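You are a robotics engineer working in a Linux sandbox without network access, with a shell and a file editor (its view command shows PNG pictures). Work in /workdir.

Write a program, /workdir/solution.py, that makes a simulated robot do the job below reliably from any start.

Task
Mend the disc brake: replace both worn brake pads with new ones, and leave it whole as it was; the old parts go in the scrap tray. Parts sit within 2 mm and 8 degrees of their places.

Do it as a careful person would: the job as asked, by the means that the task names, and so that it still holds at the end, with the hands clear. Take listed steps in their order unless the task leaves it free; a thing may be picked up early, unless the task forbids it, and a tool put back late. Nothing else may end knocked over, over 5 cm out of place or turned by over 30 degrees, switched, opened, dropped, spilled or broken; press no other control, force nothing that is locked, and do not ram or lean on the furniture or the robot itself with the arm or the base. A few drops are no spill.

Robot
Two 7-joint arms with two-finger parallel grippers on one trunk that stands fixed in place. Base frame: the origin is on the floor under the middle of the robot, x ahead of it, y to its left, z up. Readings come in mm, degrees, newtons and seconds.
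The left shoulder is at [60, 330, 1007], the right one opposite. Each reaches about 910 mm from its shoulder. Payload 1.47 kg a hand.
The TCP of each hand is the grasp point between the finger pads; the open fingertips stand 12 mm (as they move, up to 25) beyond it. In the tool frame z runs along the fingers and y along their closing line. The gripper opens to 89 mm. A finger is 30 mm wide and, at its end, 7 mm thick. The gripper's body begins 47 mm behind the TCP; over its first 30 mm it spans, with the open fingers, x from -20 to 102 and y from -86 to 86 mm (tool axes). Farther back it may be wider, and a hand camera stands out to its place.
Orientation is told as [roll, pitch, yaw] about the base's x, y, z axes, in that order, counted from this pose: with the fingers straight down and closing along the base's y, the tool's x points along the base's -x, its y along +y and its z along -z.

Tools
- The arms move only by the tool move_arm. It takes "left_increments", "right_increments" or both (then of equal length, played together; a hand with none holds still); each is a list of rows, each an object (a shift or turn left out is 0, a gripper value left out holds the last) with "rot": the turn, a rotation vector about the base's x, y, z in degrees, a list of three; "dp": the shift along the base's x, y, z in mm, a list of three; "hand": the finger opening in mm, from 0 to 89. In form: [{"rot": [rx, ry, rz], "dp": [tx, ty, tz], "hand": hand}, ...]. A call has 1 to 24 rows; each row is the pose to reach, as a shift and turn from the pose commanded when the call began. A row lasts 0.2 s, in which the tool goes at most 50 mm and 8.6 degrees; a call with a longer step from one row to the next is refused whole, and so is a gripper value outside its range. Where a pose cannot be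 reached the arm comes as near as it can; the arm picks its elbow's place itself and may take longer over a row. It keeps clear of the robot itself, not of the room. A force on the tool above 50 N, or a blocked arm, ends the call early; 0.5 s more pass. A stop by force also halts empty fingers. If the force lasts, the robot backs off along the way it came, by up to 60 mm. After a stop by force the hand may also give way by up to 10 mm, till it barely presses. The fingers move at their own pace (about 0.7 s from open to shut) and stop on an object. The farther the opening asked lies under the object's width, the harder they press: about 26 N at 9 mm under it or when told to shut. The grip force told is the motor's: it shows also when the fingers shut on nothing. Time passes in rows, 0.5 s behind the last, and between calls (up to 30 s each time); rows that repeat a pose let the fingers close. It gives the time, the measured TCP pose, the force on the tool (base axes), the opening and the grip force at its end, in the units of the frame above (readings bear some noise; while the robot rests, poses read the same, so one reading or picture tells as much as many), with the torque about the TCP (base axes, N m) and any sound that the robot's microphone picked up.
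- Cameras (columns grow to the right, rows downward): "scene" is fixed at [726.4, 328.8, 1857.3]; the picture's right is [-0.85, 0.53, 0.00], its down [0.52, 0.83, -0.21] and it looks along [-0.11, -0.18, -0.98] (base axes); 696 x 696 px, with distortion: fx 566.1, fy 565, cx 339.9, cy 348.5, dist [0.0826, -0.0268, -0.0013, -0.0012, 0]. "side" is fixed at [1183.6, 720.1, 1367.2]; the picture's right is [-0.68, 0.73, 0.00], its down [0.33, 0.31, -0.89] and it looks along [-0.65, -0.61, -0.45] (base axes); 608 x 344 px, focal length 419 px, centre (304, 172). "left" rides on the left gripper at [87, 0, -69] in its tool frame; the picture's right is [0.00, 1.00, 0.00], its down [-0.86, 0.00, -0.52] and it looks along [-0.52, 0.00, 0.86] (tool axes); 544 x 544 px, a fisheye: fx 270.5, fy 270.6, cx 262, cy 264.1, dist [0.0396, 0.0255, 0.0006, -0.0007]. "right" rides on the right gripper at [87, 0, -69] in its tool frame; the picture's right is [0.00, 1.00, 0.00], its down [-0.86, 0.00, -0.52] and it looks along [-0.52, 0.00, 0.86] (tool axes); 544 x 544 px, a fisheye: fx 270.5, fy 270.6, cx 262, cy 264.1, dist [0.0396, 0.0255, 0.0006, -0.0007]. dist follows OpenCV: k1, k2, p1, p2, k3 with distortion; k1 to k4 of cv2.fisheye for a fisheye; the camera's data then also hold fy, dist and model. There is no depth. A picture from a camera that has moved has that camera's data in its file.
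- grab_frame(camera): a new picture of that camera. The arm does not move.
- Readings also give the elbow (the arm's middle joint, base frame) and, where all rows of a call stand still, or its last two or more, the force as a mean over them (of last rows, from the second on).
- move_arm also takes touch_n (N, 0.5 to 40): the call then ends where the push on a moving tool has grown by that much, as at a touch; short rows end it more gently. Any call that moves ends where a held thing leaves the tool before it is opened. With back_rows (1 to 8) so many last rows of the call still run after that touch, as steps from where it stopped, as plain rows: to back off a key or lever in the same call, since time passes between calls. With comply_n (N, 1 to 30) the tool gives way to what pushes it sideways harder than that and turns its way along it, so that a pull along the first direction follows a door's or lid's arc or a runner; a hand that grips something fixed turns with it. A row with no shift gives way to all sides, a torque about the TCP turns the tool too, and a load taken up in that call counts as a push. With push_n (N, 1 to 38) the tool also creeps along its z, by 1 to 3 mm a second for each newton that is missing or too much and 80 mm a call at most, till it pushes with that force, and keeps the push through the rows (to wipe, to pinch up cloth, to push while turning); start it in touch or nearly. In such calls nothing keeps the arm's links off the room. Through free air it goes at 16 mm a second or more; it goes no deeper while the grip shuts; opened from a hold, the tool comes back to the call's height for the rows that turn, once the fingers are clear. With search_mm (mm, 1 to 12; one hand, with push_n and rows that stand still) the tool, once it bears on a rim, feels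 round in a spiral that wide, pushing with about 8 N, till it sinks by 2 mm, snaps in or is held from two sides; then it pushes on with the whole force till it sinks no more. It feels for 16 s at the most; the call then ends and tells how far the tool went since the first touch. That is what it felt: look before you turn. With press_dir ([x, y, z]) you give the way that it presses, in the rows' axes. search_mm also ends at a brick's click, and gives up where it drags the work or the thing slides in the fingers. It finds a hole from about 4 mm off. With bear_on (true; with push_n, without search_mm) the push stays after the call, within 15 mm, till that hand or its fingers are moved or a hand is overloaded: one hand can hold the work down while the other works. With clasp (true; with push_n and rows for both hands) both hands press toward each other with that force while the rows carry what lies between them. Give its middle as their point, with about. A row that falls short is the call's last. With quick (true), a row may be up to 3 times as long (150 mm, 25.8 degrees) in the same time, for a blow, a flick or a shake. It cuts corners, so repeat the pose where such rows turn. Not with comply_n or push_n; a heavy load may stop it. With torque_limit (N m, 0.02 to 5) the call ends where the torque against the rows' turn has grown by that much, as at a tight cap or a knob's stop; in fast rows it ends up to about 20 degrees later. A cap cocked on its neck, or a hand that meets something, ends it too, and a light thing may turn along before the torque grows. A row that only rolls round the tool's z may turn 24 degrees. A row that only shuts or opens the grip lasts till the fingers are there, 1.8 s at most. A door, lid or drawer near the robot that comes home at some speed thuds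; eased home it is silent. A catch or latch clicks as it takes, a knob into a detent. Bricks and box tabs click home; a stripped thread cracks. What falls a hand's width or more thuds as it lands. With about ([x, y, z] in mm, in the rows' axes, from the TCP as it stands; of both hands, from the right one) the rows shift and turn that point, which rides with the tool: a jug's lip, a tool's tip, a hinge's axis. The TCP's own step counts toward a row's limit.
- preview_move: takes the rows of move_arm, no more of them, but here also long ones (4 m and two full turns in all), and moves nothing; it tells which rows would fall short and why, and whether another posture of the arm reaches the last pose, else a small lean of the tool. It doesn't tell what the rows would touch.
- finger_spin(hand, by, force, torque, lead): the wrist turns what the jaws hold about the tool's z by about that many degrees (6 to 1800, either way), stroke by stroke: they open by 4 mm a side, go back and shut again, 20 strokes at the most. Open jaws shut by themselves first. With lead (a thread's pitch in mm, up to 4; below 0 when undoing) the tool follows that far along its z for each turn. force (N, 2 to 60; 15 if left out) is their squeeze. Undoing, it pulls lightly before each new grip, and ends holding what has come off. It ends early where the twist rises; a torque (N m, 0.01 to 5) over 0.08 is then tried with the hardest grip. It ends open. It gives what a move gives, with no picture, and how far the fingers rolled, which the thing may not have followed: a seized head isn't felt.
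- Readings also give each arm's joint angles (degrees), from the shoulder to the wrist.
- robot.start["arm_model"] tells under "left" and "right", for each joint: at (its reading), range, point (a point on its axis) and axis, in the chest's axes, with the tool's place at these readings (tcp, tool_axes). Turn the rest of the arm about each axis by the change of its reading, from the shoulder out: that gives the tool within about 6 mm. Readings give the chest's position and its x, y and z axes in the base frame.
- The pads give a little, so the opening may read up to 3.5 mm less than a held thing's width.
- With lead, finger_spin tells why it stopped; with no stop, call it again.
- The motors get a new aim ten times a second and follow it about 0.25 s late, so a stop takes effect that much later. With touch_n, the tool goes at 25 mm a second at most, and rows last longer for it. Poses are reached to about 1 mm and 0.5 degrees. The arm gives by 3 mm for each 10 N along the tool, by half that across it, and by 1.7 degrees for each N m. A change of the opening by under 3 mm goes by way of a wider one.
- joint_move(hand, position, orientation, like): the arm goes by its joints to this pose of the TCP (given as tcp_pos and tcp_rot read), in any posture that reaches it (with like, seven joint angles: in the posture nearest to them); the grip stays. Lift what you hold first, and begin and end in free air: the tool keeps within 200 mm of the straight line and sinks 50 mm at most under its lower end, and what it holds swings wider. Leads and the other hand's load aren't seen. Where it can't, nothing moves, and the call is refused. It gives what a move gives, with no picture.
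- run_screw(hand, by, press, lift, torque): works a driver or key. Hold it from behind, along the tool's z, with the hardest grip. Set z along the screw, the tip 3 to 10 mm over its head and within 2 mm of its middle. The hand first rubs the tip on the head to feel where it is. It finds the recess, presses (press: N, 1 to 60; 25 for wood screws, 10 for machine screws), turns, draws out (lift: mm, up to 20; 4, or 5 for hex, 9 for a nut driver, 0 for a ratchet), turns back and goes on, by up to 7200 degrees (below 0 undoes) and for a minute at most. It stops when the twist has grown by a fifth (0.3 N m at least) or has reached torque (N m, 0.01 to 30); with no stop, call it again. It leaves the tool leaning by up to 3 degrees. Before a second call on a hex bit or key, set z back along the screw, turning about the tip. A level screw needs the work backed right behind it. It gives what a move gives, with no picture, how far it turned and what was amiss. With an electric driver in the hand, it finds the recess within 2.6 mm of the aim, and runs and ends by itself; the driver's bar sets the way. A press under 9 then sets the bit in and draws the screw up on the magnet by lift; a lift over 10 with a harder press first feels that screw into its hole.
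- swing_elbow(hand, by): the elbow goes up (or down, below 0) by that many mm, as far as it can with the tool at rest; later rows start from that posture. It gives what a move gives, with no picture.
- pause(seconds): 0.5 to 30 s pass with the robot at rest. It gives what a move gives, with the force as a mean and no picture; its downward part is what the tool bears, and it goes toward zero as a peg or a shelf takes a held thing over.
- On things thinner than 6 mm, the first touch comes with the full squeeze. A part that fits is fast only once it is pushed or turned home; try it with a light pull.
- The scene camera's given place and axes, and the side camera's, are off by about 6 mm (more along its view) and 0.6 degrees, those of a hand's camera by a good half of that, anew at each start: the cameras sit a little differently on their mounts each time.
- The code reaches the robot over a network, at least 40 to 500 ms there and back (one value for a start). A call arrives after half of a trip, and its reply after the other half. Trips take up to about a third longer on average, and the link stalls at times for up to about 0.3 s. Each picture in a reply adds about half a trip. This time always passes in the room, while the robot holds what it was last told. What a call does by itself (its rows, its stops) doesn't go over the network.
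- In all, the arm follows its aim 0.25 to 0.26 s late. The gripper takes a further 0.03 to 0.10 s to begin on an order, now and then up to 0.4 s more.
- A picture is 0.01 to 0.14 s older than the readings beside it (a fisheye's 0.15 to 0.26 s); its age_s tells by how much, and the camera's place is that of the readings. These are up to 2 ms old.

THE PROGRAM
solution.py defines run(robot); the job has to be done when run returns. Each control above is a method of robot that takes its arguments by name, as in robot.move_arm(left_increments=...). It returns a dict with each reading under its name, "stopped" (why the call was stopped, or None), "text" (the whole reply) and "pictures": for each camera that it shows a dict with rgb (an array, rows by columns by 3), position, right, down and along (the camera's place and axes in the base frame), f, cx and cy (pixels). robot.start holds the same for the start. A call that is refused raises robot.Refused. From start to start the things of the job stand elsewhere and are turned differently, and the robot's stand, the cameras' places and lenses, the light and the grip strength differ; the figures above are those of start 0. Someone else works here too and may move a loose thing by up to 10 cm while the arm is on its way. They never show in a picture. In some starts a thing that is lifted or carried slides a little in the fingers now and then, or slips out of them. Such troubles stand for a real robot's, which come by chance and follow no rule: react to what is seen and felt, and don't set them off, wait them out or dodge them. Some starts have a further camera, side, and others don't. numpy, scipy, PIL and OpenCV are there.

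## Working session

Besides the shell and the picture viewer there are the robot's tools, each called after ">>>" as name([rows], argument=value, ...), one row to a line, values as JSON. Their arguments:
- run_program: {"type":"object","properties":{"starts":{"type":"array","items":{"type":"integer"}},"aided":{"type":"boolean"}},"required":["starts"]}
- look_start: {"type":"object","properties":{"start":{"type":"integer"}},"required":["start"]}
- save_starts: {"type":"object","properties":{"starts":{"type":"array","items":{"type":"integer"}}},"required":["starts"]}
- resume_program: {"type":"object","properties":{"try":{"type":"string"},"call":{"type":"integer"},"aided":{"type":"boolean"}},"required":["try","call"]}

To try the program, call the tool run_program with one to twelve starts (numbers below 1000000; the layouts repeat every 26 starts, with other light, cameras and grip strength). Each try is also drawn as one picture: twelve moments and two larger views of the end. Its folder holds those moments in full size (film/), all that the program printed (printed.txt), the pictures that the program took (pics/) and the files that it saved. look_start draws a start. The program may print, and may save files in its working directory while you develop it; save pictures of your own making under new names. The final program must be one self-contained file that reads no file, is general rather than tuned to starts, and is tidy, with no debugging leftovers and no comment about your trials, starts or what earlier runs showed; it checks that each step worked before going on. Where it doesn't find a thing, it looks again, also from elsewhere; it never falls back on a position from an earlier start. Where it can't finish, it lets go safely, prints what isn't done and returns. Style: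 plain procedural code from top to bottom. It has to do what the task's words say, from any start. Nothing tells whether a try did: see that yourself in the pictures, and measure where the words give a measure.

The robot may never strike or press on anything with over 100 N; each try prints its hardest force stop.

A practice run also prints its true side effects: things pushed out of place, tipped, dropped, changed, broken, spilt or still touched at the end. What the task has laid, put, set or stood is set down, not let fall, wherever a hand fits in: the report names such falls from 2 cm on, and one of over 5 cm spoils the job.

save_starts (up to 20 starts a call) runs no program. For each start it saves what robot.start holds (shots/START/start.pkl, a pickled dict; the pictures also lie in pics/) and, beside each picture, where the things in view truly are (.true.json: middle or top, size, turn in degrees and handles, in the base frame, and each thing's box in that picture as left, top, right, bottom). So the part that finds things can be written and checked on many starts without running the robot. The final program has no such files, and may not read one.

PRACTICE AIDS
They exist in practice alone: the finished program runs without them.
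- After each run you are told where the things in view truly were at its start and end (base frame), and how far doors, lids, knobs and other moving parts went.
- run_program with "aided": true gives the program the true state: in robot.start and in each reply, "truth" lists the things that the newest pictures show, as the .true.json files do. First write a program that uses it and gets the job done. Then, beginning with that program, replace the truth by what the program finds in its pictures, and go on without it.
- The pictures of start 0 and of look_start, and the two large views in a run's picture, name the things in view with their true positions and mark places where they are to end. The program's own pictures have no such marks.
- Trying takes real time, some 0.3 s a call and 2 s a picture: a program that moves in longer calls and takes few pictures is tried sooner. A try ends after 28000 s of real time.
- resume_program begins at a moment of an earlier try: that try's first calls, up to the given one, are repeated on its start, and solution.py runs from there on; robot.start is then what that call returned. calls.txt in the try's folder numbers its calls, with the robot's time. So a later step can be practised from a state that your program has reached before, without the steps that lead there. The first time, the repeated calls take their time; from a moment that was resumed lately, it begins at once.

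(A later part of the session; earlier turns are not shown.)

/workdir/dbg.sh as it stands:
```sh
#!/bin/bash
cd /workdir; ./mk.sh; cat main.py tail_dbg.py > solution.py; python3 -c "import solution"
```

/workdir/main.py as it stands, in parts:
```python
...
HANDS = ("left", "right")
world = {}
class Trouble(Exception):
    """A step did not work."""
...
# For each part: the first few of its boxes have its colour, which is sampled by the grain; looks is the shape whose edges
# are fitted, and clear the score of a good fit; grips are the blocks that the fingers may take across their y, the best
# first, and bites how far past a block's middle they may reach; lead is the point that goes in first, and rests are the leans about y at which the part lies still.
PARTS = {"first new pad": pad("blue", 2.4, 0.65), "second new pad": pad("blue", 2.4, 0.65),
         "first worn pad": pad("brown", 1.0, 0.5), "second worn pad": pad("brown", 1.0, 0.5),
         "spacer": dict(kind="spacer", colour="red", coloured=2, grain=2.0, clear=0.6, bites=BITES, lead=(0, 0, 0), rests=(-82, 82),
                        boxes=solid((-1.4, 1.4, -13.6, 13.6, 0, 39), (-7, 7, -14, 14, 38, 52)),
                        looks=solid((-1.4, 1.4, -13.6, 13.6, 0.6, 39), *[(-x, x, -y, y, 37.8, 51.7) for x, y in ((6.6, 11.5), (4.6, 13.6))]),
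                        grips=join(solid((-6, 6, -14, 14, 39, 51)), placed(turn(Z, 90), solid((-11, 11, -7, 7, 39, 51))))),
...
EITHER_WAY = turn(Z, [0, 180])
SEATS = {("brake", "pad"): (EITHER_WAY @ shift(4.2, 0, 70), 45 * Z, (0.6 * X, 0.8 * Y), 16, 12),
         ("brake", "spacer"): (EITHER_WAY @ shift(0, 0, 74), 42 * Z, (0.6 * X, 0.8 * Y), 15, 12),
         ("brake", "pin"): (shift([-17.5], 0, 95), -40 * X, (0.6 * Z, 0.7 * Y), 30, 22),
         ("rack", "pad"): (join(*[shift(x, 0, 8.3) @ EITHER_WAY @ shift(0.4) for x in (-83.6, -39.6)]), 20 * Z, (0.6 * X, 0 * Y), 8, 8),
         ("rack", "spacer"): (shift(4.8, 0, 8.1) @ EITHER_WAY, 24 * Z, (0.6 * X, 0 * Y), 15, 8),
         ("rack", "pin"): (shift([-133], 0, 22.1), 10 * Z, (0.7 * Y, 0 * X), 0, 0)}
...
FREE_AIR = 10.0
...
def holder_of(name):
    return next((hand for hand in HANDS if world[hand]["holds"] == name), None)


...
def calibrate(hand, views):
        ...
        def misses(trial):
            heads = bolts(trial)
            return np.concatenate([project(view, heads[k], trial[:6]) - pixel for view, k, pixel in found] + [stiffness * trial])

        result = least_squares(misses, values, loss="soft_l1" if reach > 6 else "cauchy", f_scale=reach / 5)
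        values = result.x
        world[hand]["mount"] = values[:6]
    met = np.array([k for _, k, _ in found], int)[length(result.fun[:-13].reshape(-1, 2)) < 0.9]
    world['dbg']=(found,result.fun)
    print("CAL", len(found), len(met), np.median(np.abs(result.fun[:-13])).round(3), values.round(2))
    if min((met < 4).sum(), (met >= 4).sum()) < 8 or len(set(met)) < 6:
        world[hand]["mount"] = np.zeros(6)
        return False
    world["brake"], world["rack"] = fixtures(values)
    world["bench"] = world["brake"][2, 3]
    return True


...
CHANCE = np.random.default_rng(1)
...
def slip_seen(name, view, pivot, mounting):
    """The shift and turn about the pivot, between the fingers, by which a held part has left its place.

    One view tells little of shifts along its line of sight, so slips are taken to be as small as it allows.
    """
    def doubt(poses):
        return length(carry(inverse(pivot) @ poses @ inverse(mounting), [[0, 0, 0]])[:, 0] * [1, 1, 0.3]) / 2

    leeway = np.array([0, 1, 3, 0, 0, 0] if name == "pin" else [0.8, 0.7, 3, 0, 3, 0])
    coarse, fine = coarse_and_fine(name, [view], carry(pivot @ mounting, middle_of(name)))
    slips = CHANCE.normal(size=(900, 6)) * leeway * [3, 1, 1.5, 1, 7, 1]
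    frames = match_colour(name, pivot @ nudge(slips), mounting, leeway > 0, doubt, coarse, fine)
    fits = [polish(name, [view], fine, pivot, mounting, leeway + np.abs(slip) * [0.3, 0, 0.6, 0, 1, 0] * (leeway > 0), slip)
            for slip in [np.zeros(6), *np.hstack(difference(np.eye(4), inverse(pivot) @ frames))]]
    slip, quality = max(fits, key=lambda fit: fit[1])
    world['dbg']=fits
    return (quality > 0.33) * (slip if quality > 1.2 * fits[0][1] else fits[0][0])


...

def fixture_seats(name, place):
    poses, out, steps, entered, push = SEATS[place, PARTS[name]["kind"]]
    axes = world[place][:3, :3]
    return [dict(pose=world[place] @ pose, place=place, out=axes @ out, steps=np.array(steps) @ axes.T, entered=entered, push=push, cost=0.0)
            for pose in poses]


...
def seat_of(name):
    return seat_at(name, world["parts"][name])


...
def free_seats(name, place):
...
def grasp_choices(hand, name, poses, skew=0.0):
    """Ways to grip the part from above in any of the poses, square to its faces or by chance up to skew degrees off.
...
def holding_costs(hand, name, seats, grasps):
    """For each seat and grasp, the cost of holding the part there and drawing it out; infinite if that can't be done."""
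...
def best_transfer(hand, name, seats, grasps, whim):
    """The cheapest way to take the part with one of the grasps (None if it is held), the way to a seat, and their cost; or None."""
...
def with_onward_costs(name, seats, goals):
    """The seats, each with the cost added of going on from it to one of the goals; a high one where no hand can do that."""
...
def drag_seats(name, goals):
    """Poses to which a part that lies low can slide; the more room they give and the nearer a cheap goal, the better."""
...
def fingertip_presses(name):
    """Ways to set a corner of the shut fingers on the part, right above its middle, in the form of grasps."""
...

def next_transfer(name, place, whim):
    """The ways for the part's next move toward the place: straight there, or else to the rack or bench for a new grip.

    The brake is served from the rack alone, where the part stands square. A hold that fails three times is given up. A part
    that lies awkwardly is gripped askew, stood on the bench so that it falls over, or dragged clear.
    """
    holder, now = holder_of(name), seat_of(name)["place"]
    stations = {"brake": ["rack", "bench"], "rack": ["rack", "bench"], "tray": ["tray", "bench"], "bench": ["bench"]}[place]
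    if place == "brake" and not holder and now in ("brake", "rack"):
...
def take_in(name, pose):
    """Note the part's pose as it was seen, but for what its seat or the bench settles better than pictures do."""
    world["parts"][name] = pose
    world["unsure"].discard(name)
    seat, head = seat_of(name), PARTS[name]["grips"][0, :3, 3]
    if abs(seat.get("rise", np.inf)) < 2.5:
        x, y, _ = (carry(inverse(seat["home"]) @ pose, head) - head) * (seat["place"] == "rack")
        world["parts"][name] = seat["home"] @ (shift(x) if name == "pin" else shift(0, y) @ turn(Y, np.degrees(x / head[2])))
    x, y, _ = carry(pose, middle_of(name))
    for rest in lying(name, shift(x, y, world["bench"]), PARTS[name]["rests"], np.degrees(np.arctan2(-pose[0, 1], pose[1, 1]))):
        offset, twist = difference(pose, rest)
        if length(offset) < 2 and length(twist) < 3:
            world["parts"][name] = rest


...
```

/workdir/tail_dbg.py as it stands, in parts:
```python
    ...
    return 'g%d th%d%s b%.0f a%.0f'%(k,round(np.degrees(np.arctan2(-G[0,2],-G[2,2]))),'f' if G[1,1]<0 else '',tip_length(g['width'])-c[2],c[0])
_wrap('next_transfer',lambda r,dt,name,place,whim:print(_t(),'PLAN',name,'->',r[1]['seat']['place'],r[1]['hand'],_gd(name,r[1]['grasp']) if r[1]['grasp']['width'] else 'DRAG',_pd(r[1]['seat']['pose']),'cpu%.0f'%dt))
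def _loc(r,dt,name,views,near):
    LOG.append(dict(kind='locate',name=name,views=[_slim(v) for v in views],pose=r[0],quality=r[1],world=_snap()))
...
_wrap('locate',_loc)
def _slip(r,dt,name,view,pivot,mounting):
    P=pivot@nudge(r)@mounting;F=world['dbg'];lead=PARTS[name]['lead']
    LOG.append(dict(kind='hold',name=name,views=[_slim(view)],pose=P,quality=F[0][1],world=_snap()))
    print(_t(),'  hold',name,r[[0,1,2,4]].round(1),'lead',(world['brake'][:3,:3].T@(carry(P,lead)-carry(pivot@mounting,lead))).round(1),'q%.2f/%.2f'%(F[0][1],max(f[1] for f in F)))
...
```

```bash
cd /workdir; python3 - <<'E'
def sub(p,a,b):
    s=open(p).read();assert s.count(a)==1,(p,a,s.count(a));open(p,'w').write(s.replace(a,b))
p='src/i_plan.py';s=open(p).read()
s=s[:s.index('def next_transfer(')]+'''def first_transfer(name, place, options, whim):
    """The cheaper hand's ways for the first option, a station and a skew of the grip, that can be carried out; or None."""
    holder, seats = holder_of(name), {}
    for station, skew in options:
        if station not in seats:
            seats[station] = drag_seats(name, seats["bench"]) if station == "drag" else free_seats(name, station)
            if holder:
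                fitting = np.isfinite(holding_costs(holder, name, seats[station], world[holder]["grasp"][None]))
                seats[station] = list(itertools.compress(seats[station], fitting))
            if station in ("bench", "drag"):
                goals = seats["bench"] if station == "drag" else free_seats(name, "tray" if place == "tray" else "rack")
                seats[station] = with_onward_costs(name, seats[station], goals)
        transfers = []
        for hand in [holder] if holder else HANDS:
            grasps = (world[hand]["grasp"][None] if holder else fingertip_presses(name) if station == "drag"
                      else grasp_choices(hand, name, world["parts"][name][None], skew))
            transfers.append(best_transfer(hand, name, seats[station], grasps, whim))
        if any(transfers):
            return min(filter(None, transfers), key=lambda transfer: transfer[2])[:2]
    return None


def next_transfer(name, place, whim):
    """The ways for the part's next move toward the place: straight there, or else to the rack or bench for a new grip.

    The brake is served from the rack alone, where the part stands square. A hold that fails three times is given up. A part
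    that lies awkwardly is gripped askew, stood on the bench so that it falls over, or dragged clear; if need be, with less
    room to spare. The greater the whim, the more chance has a say, so that what has failed is not simply repeated.
    """
    holder, now = holder_of(name), seat_of(name)["place"]
    stations = {"brake": ["rack", "bench"], "rack": ["rack", "bench"], "tray": ["tray", "bench"], "bench": ["bench"]}[place]
    if place == "brake" and not holder and now in ("brake", "rack"):
        stations = ["brake", "rack", "bench"] if now == "brake" else ["brake", "bench"]
    if holder and world[holder]["tries"] >= 3:
        stations = ["bench"]
    awkward = [("topple", 0)] if holder else [("bench", 10), ("bench", 18), ("topple", 0), ("topple", 12), ("topple", 25), ("topple", 25)]
    options = [(station, 0) for station in stations] + awkward
    if not holder and now in ("bench", "tray"):
        options.insert(len(stations) if CHANCE.random() < whim / 8 else -1, ("drag", 0))
    for margin in (FREE_AIR, 0.0):
        world["margin"] = margin
        ways = first_transfer(name, place, options, whim)
        if ways:
            return ways
    raise Trouble("there is no way to move the %s" % name)
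'''
open(p,'w').write(s)
sub(p,'''def fixture_seats(name, place):
    poses, out, steps, entered, push = SEATS[place, PARTS[name]["kind"]]
    axes = world[place][:3, :3]
    return [dict(pose=world[place] @ pose, place=place, out=axes @ out, steps=np.array(steps) @ axes.T, entered=entered, push=push, cost=0.0)
            for pose in poses]''','''def fixture_seats(name, place):
    """The part's seats in the brake or the rack. The spacer fits either way round, but should stay as it was."""
    poses, out, steps, entered, push = SEATS[place, PARTS[name]["kind"]]
    axes = world[place][:3, :3]
    return [dict(pose=world[place] @ pose, place=place, out=axes @ out, steps=np.array(steps) @ axes.T, entered=entered, push=push,
                 cost=20.0 * rank * ((name, place) == ("spacer", "brake"))) for rank, pose in enumerate(poses)]''')
sub('src/j_handle.py','''    world["parts"][name] = pose
    world["unsure"].discard(name)
    seat, head''','''    if name == "spacer":
        pose = max(pose @ EITHER_WAY, key=lambda twin: twin[:3, 0] @ world["parts"][name][:3, 0])
    world["parts"][name] = pose
    world["unsure"].discard(name)
    seat, head''')
sub('src/f_find.py','''    world['dbg']=(found,result.fun)
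    print("CAL", len(found), len(met), np.median(np.abs(result.fun[:-13])).round(3), values.round(2))
''','')
sub('src/h_parts.py','''    world['dbg']=fits
''','')
sub('src/b_shapes.py','''# are fitted, and clear the score of a good fit; grips are the blocks that the fingers may take across their y, the best
# first, and bites how far past a block's middle they may reach; lead is the point that goes in first, and rests are the leans about y at which the part lies still.''','''# are fitted, and clear the score of a good fit; grips are the blocks that the fingers may take across their y, the best
# first, and bites how far past a block's middle they may reach; lead is the point that goes in first, and rests are the
# leans about y at which the part lies still.''')
sub('tail_dbg.py',"F=world['dbg'];","F=[(0,_Q[-1-k]) for k in range(7)][::-1];")
sub('tail_dbg.py',"def _slip(","_Q=[]\n_wrap('polish',lambda r,dt,*a:_Q.append(r[1]))\ndef _slip(")
sub('tail_dbg.py',"'cpu%.0f'%dt))\ndef _loc","'m%.0f cpu%.0f'%(world['margin'],dt)))\ndef _loc")
E
./dbg.sh; grep -n "dbg\|print" main.py; awk 'length>140' main.py | wc -l; export OMP_NUM_THREADS=1;  (timeout 550 python3 dry.py 2 19 > out/a 2>&1 &) ; timeout 550 python3 dry.py 10 18 > out/b 2>&1; sleep 20; cat out/a out/b | grep -E "==|Setback|Not|DRAG|Error|spacer"; rm -rf src_032; cp -r src src_032
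```

```text
29:        print("Setback:", trouble)
1805:        print("Not done:", ", ".join("%s to the %s" % step for step in steps))
1807:        print("The brake has its new pads, and the worn ones are in the scrap tray.")
3
== 2 right n 11 19s
  spacer -> rack right g0 th0f b4 a0 [   5. -125.    8.] x[-1.  0.  0.] z[0. 0. 1.] cpu1
  spacer -> brake right g0 th0f b4 a0 [-0.  0. 74.] x[1. 0. 0.] z[0. 0. 1.] cpu1
== 19 right n 11 21s
  spacer -> rack right g0 th0 b4 a-0 [   5. -125.    8.] x[-1.  0.  0.] z[0. 0. 1.] cpu0
  spacer -> brake right g0 th0 b4 a-0 [-0. -0. 74.] x[1. 0. 0.] z[0. 0. 1.] cpu1
== 10 right n 11 20s
  spacer -> rack right g0 th0f b4 a0 [   5. -125.    8.] x[ 1. -0.  0.] z[0. 0. 1.] cpu1
  spacer -> brake left g0 th0f b4 a0 [-0.  0. 74.] x[1. 0. 0.] z[0. 0. 1.] cpu1
== 18 left n 10 11s
  spacer -> rack left g0 th0f b4 a0 [   5. -125.    8.] x[ 1. -0.  0.] z[0. 0. 1.] cpu0
  spacer -> brake left g0 th0f b4 a0 [ 0. -0. 74.] x[ 1. -0.  0.] z[0. 0. 1.] cpu1
```

```bash
cd /workdir; ls; wc -l main.py solution.py tail_dbg.py; cat mk.sh dbg.sh summ.sh; diff -r src src_032 && echo same
```

```text
ba.py
base.py
base_drops.txt
brown.pkl
dbg.sh
dev.py
drops1.pkl
drops2.pkl
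dry.py
efit.py
kin.py
lib.py
m003.npy
m006.npy
main.py
mk.sh
o0
o1
o2
out
p0.pkl
p1.pkl
pics
runs
shots
solution.py
src
src_026
src_028
src_029
src_030
src_031
src_032
start0
summ.sh
t1.py
t10.py
t11.py
t12.py
t13.py
t14.py
t15.py
t16.py
t17.py
t18.py
t19.py
t2.py
t20.py
t21.py
t22.py
t23.py
t24.py
t25.py
t26.py
t27.py
t28.py
t29.py
t3.py
t30.py
t31.py
t32.py
t33.py
t34.py
t35.py
t36.py
t37.py
t38.py
t4.py
t40.py
t41.py
t42.py
t43.py
t44.py
t45.py
t46.py
t47.py
t48.py
t5.py
t50.py
t51.py
t52.py
t53.py
t54.py
t55.py
t56.py
t57.py
t58.py
t59.py
t6.py
t60.py
t61.py
t62.py
t63.py
t64.py
t65.py
t66.py
t67.py
t68.py
t7.py
t8.py
t9.py
tail_base.py
tail_collect.py
tail_dbg.py
tail_drag.py
tail_hand.py
v
  1807 main.py
  1880 solution.py
    73 tail_dbg.py
  3760 total
#!/bin/bash
cat /workdir/src/[a-y]_*.py > /workdir/main.py
#!/bin/bash
cd /workdir; ./mk.sh; cat main.py tail_dbg.py > solution.py; python3 -c "import solution"
#!/bin/bash
for d in runs/$1_start*; do echo "== ${d#runs/} $(grep -c PLAN $d/printed.txt) plans, $(grep -c ' T$' $d/printed.txt) touches, $(grep -E '^END' $d/printed.txt) $(grep -o 'heard: snap' $d/printed.txt | head -1)"; grep -E "Setback|BUG|Not done|TRAY|REFUSED|Error" $d/printed.txt | cut -c1-200; done
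same
```

>>> run_program(starts=[152,153,154,155,156,157,158,159,160,161,162,163])

```text
start 152: the program ran to its end; ended at 681 s after 378 calls; force stops 0; side effects: none; picture: runs/032_start152/film.png
truly, at the start (base frame, mm): pad spacer middle [467.0, -467.0, 920.0], turned 135.0 degrees; new brake pad middle [471.0, -574.0, 827.0], turned -128.0 degrees; new brake pad middle [414.0, -268.0, 833.0], turned -3.0 degrees; pad pin middle [471.0, -463.0, 915.0], turned 135.0 degrees; worn brake pad middle [460.0, -473.0, 911.0], turned 135.0 degrees; worn brake pad middle [473.0, -460.0, 911.0], turned -45.0 degrees; scrap top [562.0, -401.0, 824.0], turned 178.0 degrees; spray bottle trigger middle [177.0, -503.0, 1000.0], turned to -0.0 degrees (shut 0.0, open 20.0); spray bottle middle [205.0, -516.0, 932.0], turned -25.0 degrees; scrap tray middle [562.0, -401.0, 835.0], turned 178.0 degrees; parts brush middle [141.0, -651.0, 837.0], turned 145.0 degrees
truly, at the end (base frame, mm): pad spacer middle [467.0, -468.0, 920.0], turned 135.0 degrees; new brake pad middle [460.0, -473.0, 911.0], turned 135.0 degrees; new brake pad middle [473.0, -460.0, 911.0], turned -45.0 degrees; pad pin middle [471.0, -463.0, 915.0], turned 135.0 degrees; worn brake pad middle [587.0, -391.0, 830.0], turned -52.0 degrees; worn brake pad middle [537.0, -409.0, 830.0], turned 118.0 degrees; scrap top [562.0, -401.0, 824.0], turned 178.0 degrees; spray bottle trigger middle [177.0, -503.0, 1000.0], turned to -0.0 degrees (shut 0.0, open 20.0); spray bottle middle [205.0, -516.0, 932.0], turned -25.0 degrees; parts brush middle [141.0, -651.0, 837.0], turned 145.0 degrees
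truly, parts that move: spray bottle trigger turns from 0 (shut) to 20 (open) degrees: -0 at the start, -0 to -0 on the way, -0 at the end; sliding jaw slides from 0 (shut) to 125 (open) mm: 0 at the start, 0 to 0 on the way, 0 at the end
.43  -0.21 117.02] err [-22.83  -0.21  -0.4 ] F [ 1.1 -0.3 -0.7] w 10.7 27.7 3.5 T
 671.4    slide [-33.49  -0.52 117.72] err [-5.89 -0.52  0.3 ] F [-7.1  1.4 -2.3] w 10.7 27.8 13.2  heard: snap
 677.8   shows pin 0.56
The brake has its new pads, and the worn ones are in the scrap tray.
END  680.5

start 153: the program ran to its end; ended at 652 s after 365 calls; force stops 0; side effects: none; picture: runs/032_start153/film.png
truly, at the start (base frame, mm): pad spacer middle [660.0, 50.0, 920.0], turned 180.0 degrees; new brake pad middle [584.0, 164.0, 833.0], turned -96.0 degrees; new brake pad middle [590.0, 119.0, 833.0], turned 144.0 degrees; pad pin middle [660.0, 55.0, 915.0], turned 180.0 degrees; worn brake pad middle [660.0, 40.0, 911.0], turned 180.0 degrees; worn brake pad middle [660.0, 59.0, 911.0], turned 0.0 degrees; scrap top [691.0, -29.0, 824.0], turned 177.0 degrees; spray bottle trigger middle [481.0, -181.0, 1000.0], turned to -0.0 degrees (shut 0.0, open 20.0); spray bottle middle [510.0, -170.0, 932.0], turned 20.0 degrees; parts brush middle [560.0, -310.0, 837.0], turned -170.0 degrees
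truly, at the end (base frame, mm): pad spacer middle [660.0, 50.0, 920.0], turned 180.0 degrees; new brake pad middle [660.0, 59.0, 911.0], turned 0.0 degrees; new brake pad middle [660.0, 41.0, 911.0], turned 180.0 degrees; pad pin middle [660.0, 55.0, 915.0], turned 180.0 degrees; worn brake pad middle [715.0, -41.0, 827.0], turned 43.0 degrees; worn brake pad middle [666.0, -19.0, 830.0], turned -155.0 degrees; scrap top [692.0, -29.0, 824.0], turned 177.0 degrees; spray bottle trigger middle [481.0, -181.0, 1000.0], turned to -0.0 degrees (shut 0.0, open 20.0); grip paste tin middle [540.0, -470.0, 833.0], turned 180.0 degrees
truly, parts that move: spray bottle trigger turns from 0 (shut) to 20 (open) degrees: -0 at the start, -0 to -0 on the way, -0 at the end; sliding jaw slides from 0 (shut) to 125 (open) mm: 0 at the start, 0 to 0 on the way, 0 at the end
 z[0.02 0.   1.  ] q0.71 cpu9
 616.1   locate pin [-17.38   0.39  93.42] x[ 1.   -0.03 -0.02] z[ 0.02 -0.    1.  ] q0.68 cpu9
 616.1   locate pin [-17.48   0.19  93.94] x[ 1.    0.   -0.02] z[0.02 0.   1.  ] q0.68 cpu9
The brake has its new pads, and the worn ones are in the scrap tray.
END  652.0

start 154: the program ran to its end; ended at 685 s after 387 calls; force stops 0; side effects: none; picture: runs/032_start154/film.png
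truly, at the start (base frame, mm): pad spacer middle [608.0, -28.0, 920.0], turned -135.0 degrees; new brake pad middle [626.0, -145.0, 827.0], turned -102.0 degrees; new brake pad middle [669.0, 81.0, 827.0], turned 36.0 degrees; pad pin middle [604.0, -24.0, 915.0], turned -135.0 degrees; worn brake pad middle [615.0, -35.0, 911.0], turned -135.0 degrees; worn brake pad middle [601.0, -21.0, 911.0], turned 45.0 degrees; scrap top [530.0, 52.0, 824.0], turned -96.0 degrees; spray bottle trigger middle [645.0, -318.0, 1000.0], turned to -0.0 degrees (shut 0.0, open 20.0); scrap tray middle [530.0, 52.0, 835.0], turned -96.0 degrees; spray bottle middle [658.0, -290.0, 932.0], turned 65.0 degrees
truly, at the end (base frame, mm): pad spacer middle [609.0, -28.0, 920.0], turned -135.0 degrees; new brake pad middle [602.0, -22.0, 911.0], turned 45.0 degrees; new brake pad middle [615.0, -34.0, 911.0], turned -135.0 degrees; pad pin middle [604.0, -24.0, 915.0], turned -135.0 degrees; worn brake pad middle [535.0, 31.0, 830.0], turned -141.0 degrees; worn brake pad middle [531.0, 83.0, 830.0], turned -6.0 degrees; scrap top [530.0, 52.0, 824.0], turned -96.0 degrees; spray bottle trigger middle [645.0, -318.0, 1000.0], turned to -0.0 degrees (shut 0.0, open 20.0)
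truly, parts that move: spray bottle trigger turns from 0 (shut) to 20 (open) degrees: -0 at the start, -0 to -0 on the way, -0 at the end; sliding jaw slides from 0 (shut) to 125 (open) mm: 0 at the start, 0 to 0 on the way, 0 at the end
.37  -0.15 117.16] err [-16.98  -0.15  -0.02] F [-0.5  0.1 -0.3] w 11.0 28.0 3.5 T
 673.1    slide [-32.8    0.06 117.06] err [-5.41  0.06 -0.12] F [-6.  -3.1  2. ] w 11.4 28.2 13.2  heard: snap
 679.4   shows pin 0.48
The brake has its new pads, and the worn ones are in the scrap tray.
END  685.4

start 155: the program ran to its end; ended at 998 s after 489 calls; force stops 0; side effects: none; picture: runs/032_start155/film.png
truly, at the start (base frame, mm): pad spacer middle [650.0, 10.0, 920.0], turned -90.0 degrees; new brake pad middle [648.0, -131.0, 843.0], turned -81.0 degrees; new brake pad middle [570.0, -160.0, 826.0], turned 149.0 degrees; pad pin middle [644.0, 10.0, 915.0], turned -90.0 degrees; worn brake pad middle [660.0, 10.0, 911.0], turned -90.0 degrees; worn brake pad middle [640.0, 10.0, 911.0], turned 90.0 degrees; scrap top [535.0, 145.0, 824.0], turned -90.0 degrees; scrap tray middle [535.0, 145.0, 835.0], turned -90.0 degrees
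truly, at the end (base frame, mm): pad spacer middle [650.0, 10.0, 920.0], turned -90.0 degrees; new brake pad middle [659.0, 10.0, 911.0], turned -90.0 degrees; new brake pad middle [641.0, 10.0, 911.0], turned 90.0 degrees; pad pin middle [645.0, 10.0, 915.0], turned 90.0 degrees; worn brake pad middle [534.0, 176.0, 827.0], turned -180.0 degrees; worn brake pad middle [542.0, 125.0, 830.0], turned -134.0 degrees; scrap top [535.0, 146.0, 824.0], turned -90.0 degrees
truly, parts that move: spray bottle trigger turns from 0 (shut) to 20 (open) degrees: -0 at the start, -0 to -0 on the way, -0 at the end; sliding jaw slides from 0 (shut) to 125 (open) mm: 0 at the start, 0 to 0 on the way, 0 at the end
65  -0.08 117.04] err [-22.69  -0.08   0.2 ] F [ 0.  -0.2 -0.6] w 10.6 27.2 3.5 T
 983.9    slide [-32.75   0.12 117.14] err [-4.79  0.12  0.3 ] F [-1.7  0.5  0.1] w 10.6 27.6 13.2 T heard: snap
 991.3   shows pin 0.54
The brake has its new pads, and the worn ones are in the scrap tray.
END  997.8

start 156: the program ran to its end; ended at 943 s after 507 calls; force stops 0; side effects: none; picture: runs/032_start156/film.png
truly, at the start (base frame, mm): pad spacer middle [550.0, 10.0, 920.0], turned -90.0 degrees; new brake pad middle [560.0, -63.0, 835.0], turned 117.0 degrees; new brake pad middle [593.0, 40.0, 833.0], turned 117.0 degrees; pad pin middle [544.0, 10.0, 915.0], turned -90.0 degrees; worn brake pad middle [560.0, 10.0, 911.0], turned -90.0 degrees; worn brake pad middle [540.0, 10.0, 911.0], turned 90.0 degrees; scrap top [427.0, 24.0, 824.0], turned 36.0 degrees; scrap tray middle [427.0, 24.0, 835.0], turned 36.0 degrees; leaflet middle [548.0, 409.0, 953.0], turned -94.0 degrees; spray bottle trigger middle [780.0, -169.0, 1000.0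], turned to -0.0 degrees (shut 0.0, open 20.0)
truly, at the end (base frame, mm): pad spacer middle [550.0, 10.0, 920.0], turned -90.0 degrees; new brake pad middle [541.0, 10.0, 911.0], turned 90.0 degrees; new brake pad middle [559.0, 10.0, 911.0], turned -90.0 degrees; pad pin middle [544.0, 10.0, 915.0], turned -90.0 degrees; worn brake pad middle [447.0, 38.0, 830.0], turned -52.0 degrees; worn brake pad middle [409.0, 6.0, 830.0], turned 168.0 degrees; scrap top [427.0, 24.0, 824.0], turned 36.0 degrees; leaflet middle [548.0, 409.0, 953.0], turned -94.0 degrees
truly, parts that move: spray bottle trigger turns from 0 (shut) to 20 (open) degrees: -0 at the start, -0 to -0 on the way, -0 at the end; sliding jaw slides from 0 (shut) to 125 (open) mm: 0 at the start, 0 to 0 on the way, 0 at the end
.48  -0.02 117.18] err [-16.31  -0.02   0.1 ] F [ 1.5  0.7 -0.8] w 10.9 23.8 3.5 T
 931.4    slide [-33.08   0.62 116.68] err [-4.91  0.62 -0.4 ] F [-7.8 -2.2  2.6] w 11.1 23.7 13.2  heard: snap
 937.9   shows pin 0.54
The brake has its new pads, and the worn ones are in the scrap tray.
END  943.3

start 157: the program ran to its end; ended at 814 s after 408 calls; force stops 0; side effects: none; picture: runs/032_start157/film.png
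truly, at the start (base frame, mm): pad spacer middle [400.0, 60.0, 920.0], turned -90.0 degrees; new brake pad middle [380.0, 137.0, 832.0], turned 108.0 degrees; new brake pad middle [272.0, -100.0, 835.0], turned -28.0 degrees; pad pin middle [394.0, 60.0, 915.0], turned -90.0 degrees; worn brake pad middle [410.0, 60.0, 911.0], turned -90.0 degrees; worn brake pad middle [390.0, 60.0, 911.0], turned 90.0 degrees; scrap top [285.0, 195.0, 824.0], turned -90.0 degrees; spray bottle trigger middle [630.0, -119.0, 1000.0], turned to -0.0 degrees (shut 0.0, open 20.0); spray bottle middle [620.0, -90.0, 932.0], turned 110.0 degrees; scrap tray middle [285.0, 195.0, 835.0], turned -90.0 degrees; leaflet middle [504.0, 421.0, 953.0], turned -88.0 degrees
truly, at the end (base frame, mm): pad spacer middle [401.0, 60.0, 920.0], turned -90.0 degrees; new brake pad middle [391.0, 60.0, 911.0], turned 90.0 degrees; new brake pad middle [409.0, 60.0, 911.0], turned -90.0 degrees; pad pin middle [394.0, 60.0, 915.0], turned -90.0 degrees; worn brake pad middle [282.0, 226.0, 830.0], turned -1.0 degrees; worn brake pad middle [285.0, 172.0, 830.0], turned -178.0 degrees; scrap top [284.0, 195.0, 824.0], turned -90.0 degrees; leaflet middle [504.0, 421.0, 953.0], turned -88.0 degrees; scrap tray middle [284.0, 195.0, 835.0], turned -90.0 degrees
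truly, parts that move: spray bottle trigger turns from 0 (shut) to 20 (open) degrees: -0 at the start, -0 to -0 on the way, -0 at the end; sliding jaw slides from 0 (shut) to 125 (open) mm: 0 at the start, 0 to 0 on the way, 0 at the end
.25  -0.33 117.9 ] err [-16.97  -0.33   0.  ] F [-0.2  0.8  0.2] w 10.3 28.1 3.5 T
 800.0    slide [-33.65   0.05 117.8 ] err [-5.37  0.05 -0.1 ] F [-8.1 -1.7  2.4] w 10.3 28.0 13.2  heard: snap
 807.4   shows pin 0.65
The brake has its new pads, and the worn ones are in the scrap tray.
END  814.1

start 158: the program ran to its end; ended at 740 s after 349 calls; force stops 0; side effects: none; picture: runs/032_start158/film.png
truly, at the start (base frame, mm): pad spacer middle [660.0, -100.0, 920.0], turned 180.0 degrees; new brake pad middle [689.0, -63.0, 835.0], turned -37.0 degrees; new brake pad middle [481.0, 1.0, 828.0], turned -179.0 degrees; pad pin middle [660.0, -95.0, 915.0], turned 180.0 degrees; worn brake pad middle [660.0, -110.0, 911.0], turned 180.0 degrees; worn brake pad middle [660.0, -91.0, 911.0], turned 0.0 degrees; scrap top [795.0, 15.0, 824.0], turned 180.0 degrees; spray bottle trigger middle [481.0, -331.0, 1000.0], turned to -0.0 degrees (shut 0.0, open 20.0); spray bottle middle [510.0, -320.0, 932.0], turned 20.0 degrees
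truly, at the end (base frame, mm): pad spacer middle [661.0, -100.0, 920.0], turned 180.0 degrees; new brake pad middle [660.0, -91.0, 911.0], turned 0.0 degrees; new brake pad middle [660.0, -109.0, 911.0], turned 180.0 degrees; pad pin middle [660.0, -95.0, 915.0], turned -180.0 degrees; worn brake pad middle [826.0, 16.0, 830.0], turned -91.0 degrees; worn brake pad middle [777.0, 15.0, 827.0], turned 91.0 degrees; scrap top [795.0, 15.0, 824.0], turned -180.0 degrees; spray bottle trigger middle [481.0, -331.0, 1000.0], turned to -0.0 degrees (shut 0.0, open 20.0); spray bottle middle [510.0, -320.0, 932.0], turned 20.0 degrees; parts brush middle [560.0, -460.0, 837.0], turned -170.0 degrees
truly, parts that move: spray bottle trigger turns from 0 (shut) to 20 (open) degrees: -0 at the start, -0 to -0 on the way, -0 at the end; sliding jaw slides from 0 (shut) to 125 (open) mm: 0 at the start, 0 to 0 on the way, 0 at the end
.98   0.01 117.18] err [-17.01   0.01   0.  ] F [-0.7 -0.1  0.1] w 10.8 28.2 3.5 T
 726.1    slide [-33.18  -0.69 117.68] err [-5.21 -0.69  0.5 ] F [-5.4  2.3 -1.3] w 10.8 28.1 13.2  heard: snap
 734.0   shows pin 0.55
The brake has its new pads, and the worn ones are in the scrap tray.
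END  739.7

start 159: the program ran to its end; ended at 782 s after 385 calls; force stops 0; side effects: none; picture: runs/032_start159/film.png
truly, at the start (base frame, mm): pad spacer middle [660.0, 50.0, 920.0], turned 180.0 degrees; new brake pad middle [530.0, -38.0, 827.0], turned 163.0 degrees; new brake pad middle [482.0, 148.0, 831.0], turned 47.0 degrees; pad pin middle [660.0, 55.0, 915.0], turned 180.0 degrees; worn brake pad middle [660.0, 40.0, 911.0], turned 180.0 degrees; worn brake pad middle [660.0, 59.0, 911.0], turned 0.0 degrees; scrap top [675.0, -48.0, 824.0], turned 98.0 degrees; spray bottle trigger middle [481.0, -181.0, 1000.0], turned to -0.0 degrees (shut 0.0, open 20.0); spray bottle middle [510.0, -170.0, 932.0], turned 20.0 degrees; parts brush middle [560.0, -310.0, 837.0], turned -170.0 degrees; scrap tray middle [675.0, -48.0, 835.0], turned 98.0 degrees
truly, at the end (base frame, mm): pad spacer middle [661.0, 49.0, 920.0], turned 180.0 degrees; new brake pad middle [660.0, 41.0, 911.0], turned 180.0 degrees; new brake pad middle [660.0, 59.0, 911.0], turned 0.0 degrees; pad pin middle [660.0, 56.0, 915.0], turned 180.0 degrees; worn brake pad middle [678.0, -76.0, 827.0], turned 6.0 degrees; worn brake pad middle [679.0, -26.0, 830.0], turned -38.0 degrees; scrap top [675.0, -48.0, 824.0], turned 98.0 degrees; spray bottle trigger middle [481.0, -181.0, 1000.0], turned to -0.0 degrees (shut 0.0, open 20.0); grip paste tin middle [540.0, -470.0, 833.0], turned 180.0 degrees
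truly, parts that move: spray bottle trigger turns from 0 (shut) to 20 (open) degrees: -0 at the start, -0 to -0 on the way, -0 at the end; sliding jaw slides from 0 (shut) to 125 (open) mm: 0 at the start, 0 to 0 on the way, 0 at the end
de [-33.21   0.11 117.36] err [-4.98  0.11  0.  ] F [-4.7 -1.   2.1] w 10.9 21.6 13.2  heard: snap
 746.1   shows pin 0.00
 764.8   locate pin [-17.57   0.44  94.42] x[ 1.   -0.03  0.02] z[-0.02  0.    1.  ] q1.21 cpu9
The brake has its new pads, and the worn ones are in the scrap tray.
END  781.5

start 160: the program ran to its end; ended at 646 s after 355 calls; force stops 0; side effects: none; picture: runs/032_start160/film.png
truly, at the start (base frame, mm): pad spacer middle [573.0, -431.0, 920.0], turned 135.0 degrees; new brake pad middle [678.0, -405.0, 827.0], turned 32.0 degrees; new brake pad middle [615.0, -253.0, 826.0], turned -80.0 degrees; pad pin middle [577.0, -427.0, 915.0], turned 135.0 degrees; worn brake pad middle [566.0, -438.0, 911.0], turned 135.0 degrees; worn brake pad middle [580.0, -425.0, 911.0], turned -45.0 degrees; scrap top [435.0, -392.0, 824.0], turned 136.0 degrees; spray bottle trigger middle [283.0, -468.0, 1000.0], turned to -0.0 degrees (shut 0.0, open 20.0); spray bottle middle [311.0, -481.0, 932.0], turned -25.0 degrees; scrap tray middle [435.0, -392.0, 835.0], turned 136.0 degrees; parts brush middle [247.0, -615.0, 837.0], turned 145.0 degrees
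truly, at the end (base frame, mm): pad spacer middle [573.0, -432.0, 920.0], turned 135.0 degrees; new brake pad middle [579.0, -425.0, 911.0], turned -45.0 degrees; new brake pad middle [566.0, -438.0, 911.0], turned 135.0 degrees; pad pin middle [577.0, -427.0, 915.0], turned 136.0 degrees; worn brake pad middle [446.0, -418.0, 830.0], turned -180.0 degrees; worn brake pad middle [417.0, -371.0, 830.0], turned 35.0 degrees; scrap top [434.0, -392.0, 824.0], turned 136.0 degrees; spray bottle trigger middle [283.0, -468.0, 1000.0], turned to -0.0 degrees (shut 0.0, open 20.0); spray bottle middle [311.0, -481.0, 932.0], turned -25.0 degrees; scrap tray middle [434.0, -392.0, 835.0], turned 136.0 degrees; parts brush middle [247.0, -615.0, 837.0], turned 145.0 degrees
truly, parts that move: spray bottle trigger turns from 0 (shut) to 20 (open) degrees: -0 at the start, -0 to -0 on the way, -0 at the end; sliding jaw slides from 0 (shut) to 125 (open) mm: 0 at the start, 0 to 0 on the way, 0 at the end
.43   0.37 117.58] err [-21.37   0.37   0.3 ] F [ 1.9 -0.9  0.8] w 10.8 27.9 3.5 T
 636.5    slide [-32.99  -0.56 117.88] err [-4.93 -0.56  0.6 ] F [-8.8  1.5 -0.3] w 10.8 27.5 13.2  heard: snap
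 643.2   shows pin 0.53
The brake has its new pads, and the worn ones are in the scrap tray.
END  646.4

start 161: the program ran to its end; ended at 945 s after 507 calls; force stops 0; side effects: none; picture: runs/032_start161/film.png
truly, at the start (base frame, mm): pad spacer middle [660.0, -50.0, 920.0], turned 180.0 degrees; new brake pad middle [605.0, 34.0, 827.0], turned 5.0 degrees; new brake pad middle [573.0, -70.0, 835.0], turned 155.0 degrees; pad pin middle [660.0, -45.0, 915.0], turned 180.0 degrees; worn brake pad middle [660.0, -60.0, 911.0], turned 180.0 degrees; worn brake pad middle [660.0, -41.0, 911.0], turned 0.0 degrees; scrap top [703.0, 54.0, 824.0], turned -57.0 degrees; spray bottle trigger middle [481.0, -281.0, 1000.0], turned to -0.0 degrees (shut 0.0, open 20.0); spray bottle middle [510.0, -270.0, 932.0], turned 20.0 degrees; parts brush middle [560.0, -410.0, 837.0], turned -170.0 degrees
truly, at the end (base frame, mm): pad spacer middle [661.0, -51.0, 920.0], turned 180.0 degrees; new brake pad middle [660.0, -41.0, 911.0], turned 0.0 degrees; new brake pad middle [660.0, -59.0, 911.0], turned 180.0 degrees; pad pin middle [660.0, -45.0, 915.0], turned 180.0 degrees; worn brake pad middle [723.0, 42.0, 827.0], turned 126.0 degrees; worn brake pad middle [729.0, 63.0, 835.0], turned 127.0 degrees; scrap top [726.0, 61.0, 824.0], turned -56.0 degrees; spray bottle trigger middle [481.0, -281.0, 1000.0], turned to -0.0 degrees (shut 0.0, open 20.0); spray bottle middle [510.0, -270.0, 932.0], turned 20.0 degrees; parts brush middle [560.0, -410.0, 837.0], turned -170.0 degrees
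truly, parts that move: spray bottle trigger turns from 0 (shut) to 20 (open) degrees: -0 at the start, -0 to -0 on the way, -0 at the end; sliding jaw slides from 0 (shut) to 125 (open) mm: 0 at the start, 0 to 0 on the way, 0 at the end
   0.01 116.89] err [-17.19   0.01  -0.3 ] F [-1.3  0.9 -0.1] w 11.0 27.6 3.5 T
 933.0    slide [-34.71   0.5  117.09] err [-5.19  0.5  -0.1 ] F [-10.2  -4.7   1.9] w 11.0 28.0 13.2  heard: snap
 939.8   shows pin 0.56
The brake has its new pads, and the worn ones are in the scrap tray.
END  944.5

start 162: the program ran to its end; ended at 630 s after 353 calls; force stops 0; side effects: none; picture: runs/032_start162/film.png
truly, at the start (base frame, mm): pad spacer middle [550.0, 10.0, 920.0], turned -90.0 degrees; new brake pad middle [400.0, -171.0, 833.0], turned 40.0 degrees; new brake pad middle [612.0, -136.0, 827.0], turned 74.0 degrees; pad pin middle [544.0, 10.0, 915.0], turned -90.0 degrees; worn brake pad middle [560.0, 10.0, 911.0], turned -90.0 degrees; worn brake pad middle [540.0, 10.0, 911.0], turned 90.0 degrees; scrap top [435.0, 145.0, 824.0], turned -90.0 degrees; scrap tray middle [435.0, 145.0, 835.0], turned -90.0 degrees; leaflet middle [626.0, 304.0, 953.0], turned -89.0 degrees
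truly, at the end (base frame, mm): pad spacer middle [550.0, 10.0, 920.0], turned -90.0 degrees; new brake pad middle [559.0, 10.0, 911.0], turned -90.0 degrees; new brake pad middle [541.0, 10.0, 911.0], turned 90.0 degrees; pad pin middle [544.0, 10.0, 915.0], turned -90.0 degrees; worn brake pad middle [433.0, 176.0, 830.0], turned 0.0 degrees; worn brake pad middle [441.0, 125.0, 830.0], turned -135.0 degrees; scrap top [435.0, 145.0, 824.0], turned -90.0 degrees
truly, parts that move: spray bottle trigger turns from 0 (shut) to 20 (open) degrees: -0 at the start, -0 to -0 on the way, -0 at the end; sliding jaw slides from 0 (shut) to 125 (open) mm: 0 at the start, 0 to 0 on the way, 0 at the end
.28   0.11 117.18] err [-21.99   0.11   0.1 ] F [ 2.4 -0.6 -0.8] w 11.0 27.6 3.5 T
 618.3    slide [-32.98   0.44 116.68] err [-4.69  0.44 -0.4 ] F [-9.1 -3.5  2.6] w 11.0 27.7 13.2  heard: snap
 624.6   shows pin 0.55
The brake has its new pads, and the worn ones are in the scrap tray.
END  629.9

start 163: the program ran to its end; ended at 633 s after 352 calls; force stops 0; side effects: none; picture: runs/032_start163/film.png
truly, at the start (base frame, mm): pad spacer middle [550.0, 10.0, 920.0], turned -90.0 degrees; new brake pad middle [586.0, -124.0, 831.0], turned -176.0 degrees; new brake pad middle [447.0, 37.0, 827.0], turned 99.0 degrees; pad pin middle [544.0, 10.0, 915.0], turned -90.0 degrees; worn brake pad middle [560.0, 10.0, 911.0], turned -90.0 degrees; worn brake pad middle [540.0, 10.0, 911.0], turned 90.0 degrees; scrap top [435.0, 145.0, 824.0], turned -90.0 degrees; scrap tray middle [435.0, 145.0, 835.0], turned -90.0 degrees; leaflet middle [605.0, 382.0, 953.0], turned -98.0 degrees; spray bottle trigger middle [780.0, -169.0, 1000.0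], turned to -0.0 degrees (shut 0.0, open 20.0)
truly, at the end (base frame, mm): pad spacer middle [550.0, 10.0, 920.0], turned -90.0 degrees; new brake pad middle [559.0, 10.0, 911.0], turned -90.0 degrees; new brake pad middle [541.0, 10.0, 911.0], turned 90.0 degrees; pad pin middle [544.0, 10.0, 915.0], turned -90.0 degrees; worn brake pad middle [435.0, 176.0, 830.0], turned 0.0 degrees; worn brake pad middle [441.0, 125.0, 830.0], turned -133.0 degrees; scrap top [435.0, 145.0, 824.0], turned -90.0 degrees; leaflet middle [605.0, 382.0, 953.0], turned -98.0 degrees
truly, parts that move: spray bottle trigger turns from 0 (shut) to 20 (open) degrees: -0 at the start, -0 to -0 on the way, -0 at the end; sliding jaw slides from 0 (shut) to 125 (open) mm: 0 at the start, 0 to 0 on the way, 0 at the end
   0.34 117.36] err [-17.53   0.34   0.2 ] F [ 0.2  0.4 -0.3] w 10.4 28.2 3.5 T
 620.8    slide [-33.18   0.75 116.96] err [-5.63  0.75 -0.2 ] F [-11.1  -3.2   3.6] w 10.4 28.4 13.2  heard: snap
 627.2   shows pin 0.53
The brake has its new pads, and the worn ones are in the scrap tray.
END  632.6
```

```bash
cd /workdir; ./summ.sh 032
```

```text
== 032_start152 12 plans, 19 touches, END  680.5 heard: snap
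== 032_start153 11 plans, 18 touches, END  652.0 heard: snap
== 032_start154 12 plans, 14 touches, END  685.4 heard: snap
== 032_start155 15 plans, 41 touches, END  997.8 heard: snap
 367.6 REFUSED [33. 28.  0. 76. -9. 62. 37.] [ 54.  45.   0.  62. -30.  79. -74.] it found no way there; nothing moved
 507.9 Setback: the first new pad did not go into its place
 862.3 Setback: the pin is no longer where it was
== 032_start156 17 plans, 16 touches, END  943.3 heard: snap
 769.5 Setback: the spacer did not come away in the fingers
== 032_start157 12 plans, 27 touches, END  814.1 heard: snap
== 032_start158 12 plans, 11 touches, END  739.7 heard: snap
 354.3 Setback: the first new pad did not come away in the fingers
== 032_start159 12 plans, 17 touches, END  781.5 heard: snap
== 032_start160 11 plans, 21 touches, END  646.4 heard: snap
== 032_start161 21 plans, 24 touches, END  944.5 heard: snap
 365.4 REFUSED [27. 47. -4. 44. 17. 79. 94.] [ 26.  51.   0.  53. -14.  68.  64.] it found no way there; nothing moved
 377.0 Setback: the first worn pad did not go into its place
 387.7 Setback: the first worn pad did not go into its place
 399.3 Setback: the first worn pad did not go into its place
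 408.6 REFUSED [ 30.  52.   2.  45. -15.  70.   9.] [ 37.  50.   2.  58. -18.  44. -95.] it found no way there; nothing moved
 535.9 Setback: the second worn pad did not go into its place
 539.7 Setback: the second worn pad has slid in the fingers
 615.6 Setback: the second worn pad did not go into its place
 629.8 Setback: the second worn pad did not go into its place
== 032_start162 13 plans, 11 touches, END  629.9 heard: snap
 193.6 Setback: the first worn pad has slid in the fingers
== 032_start163 12 plans, 11 touches, END  632.6 heard: snap
```

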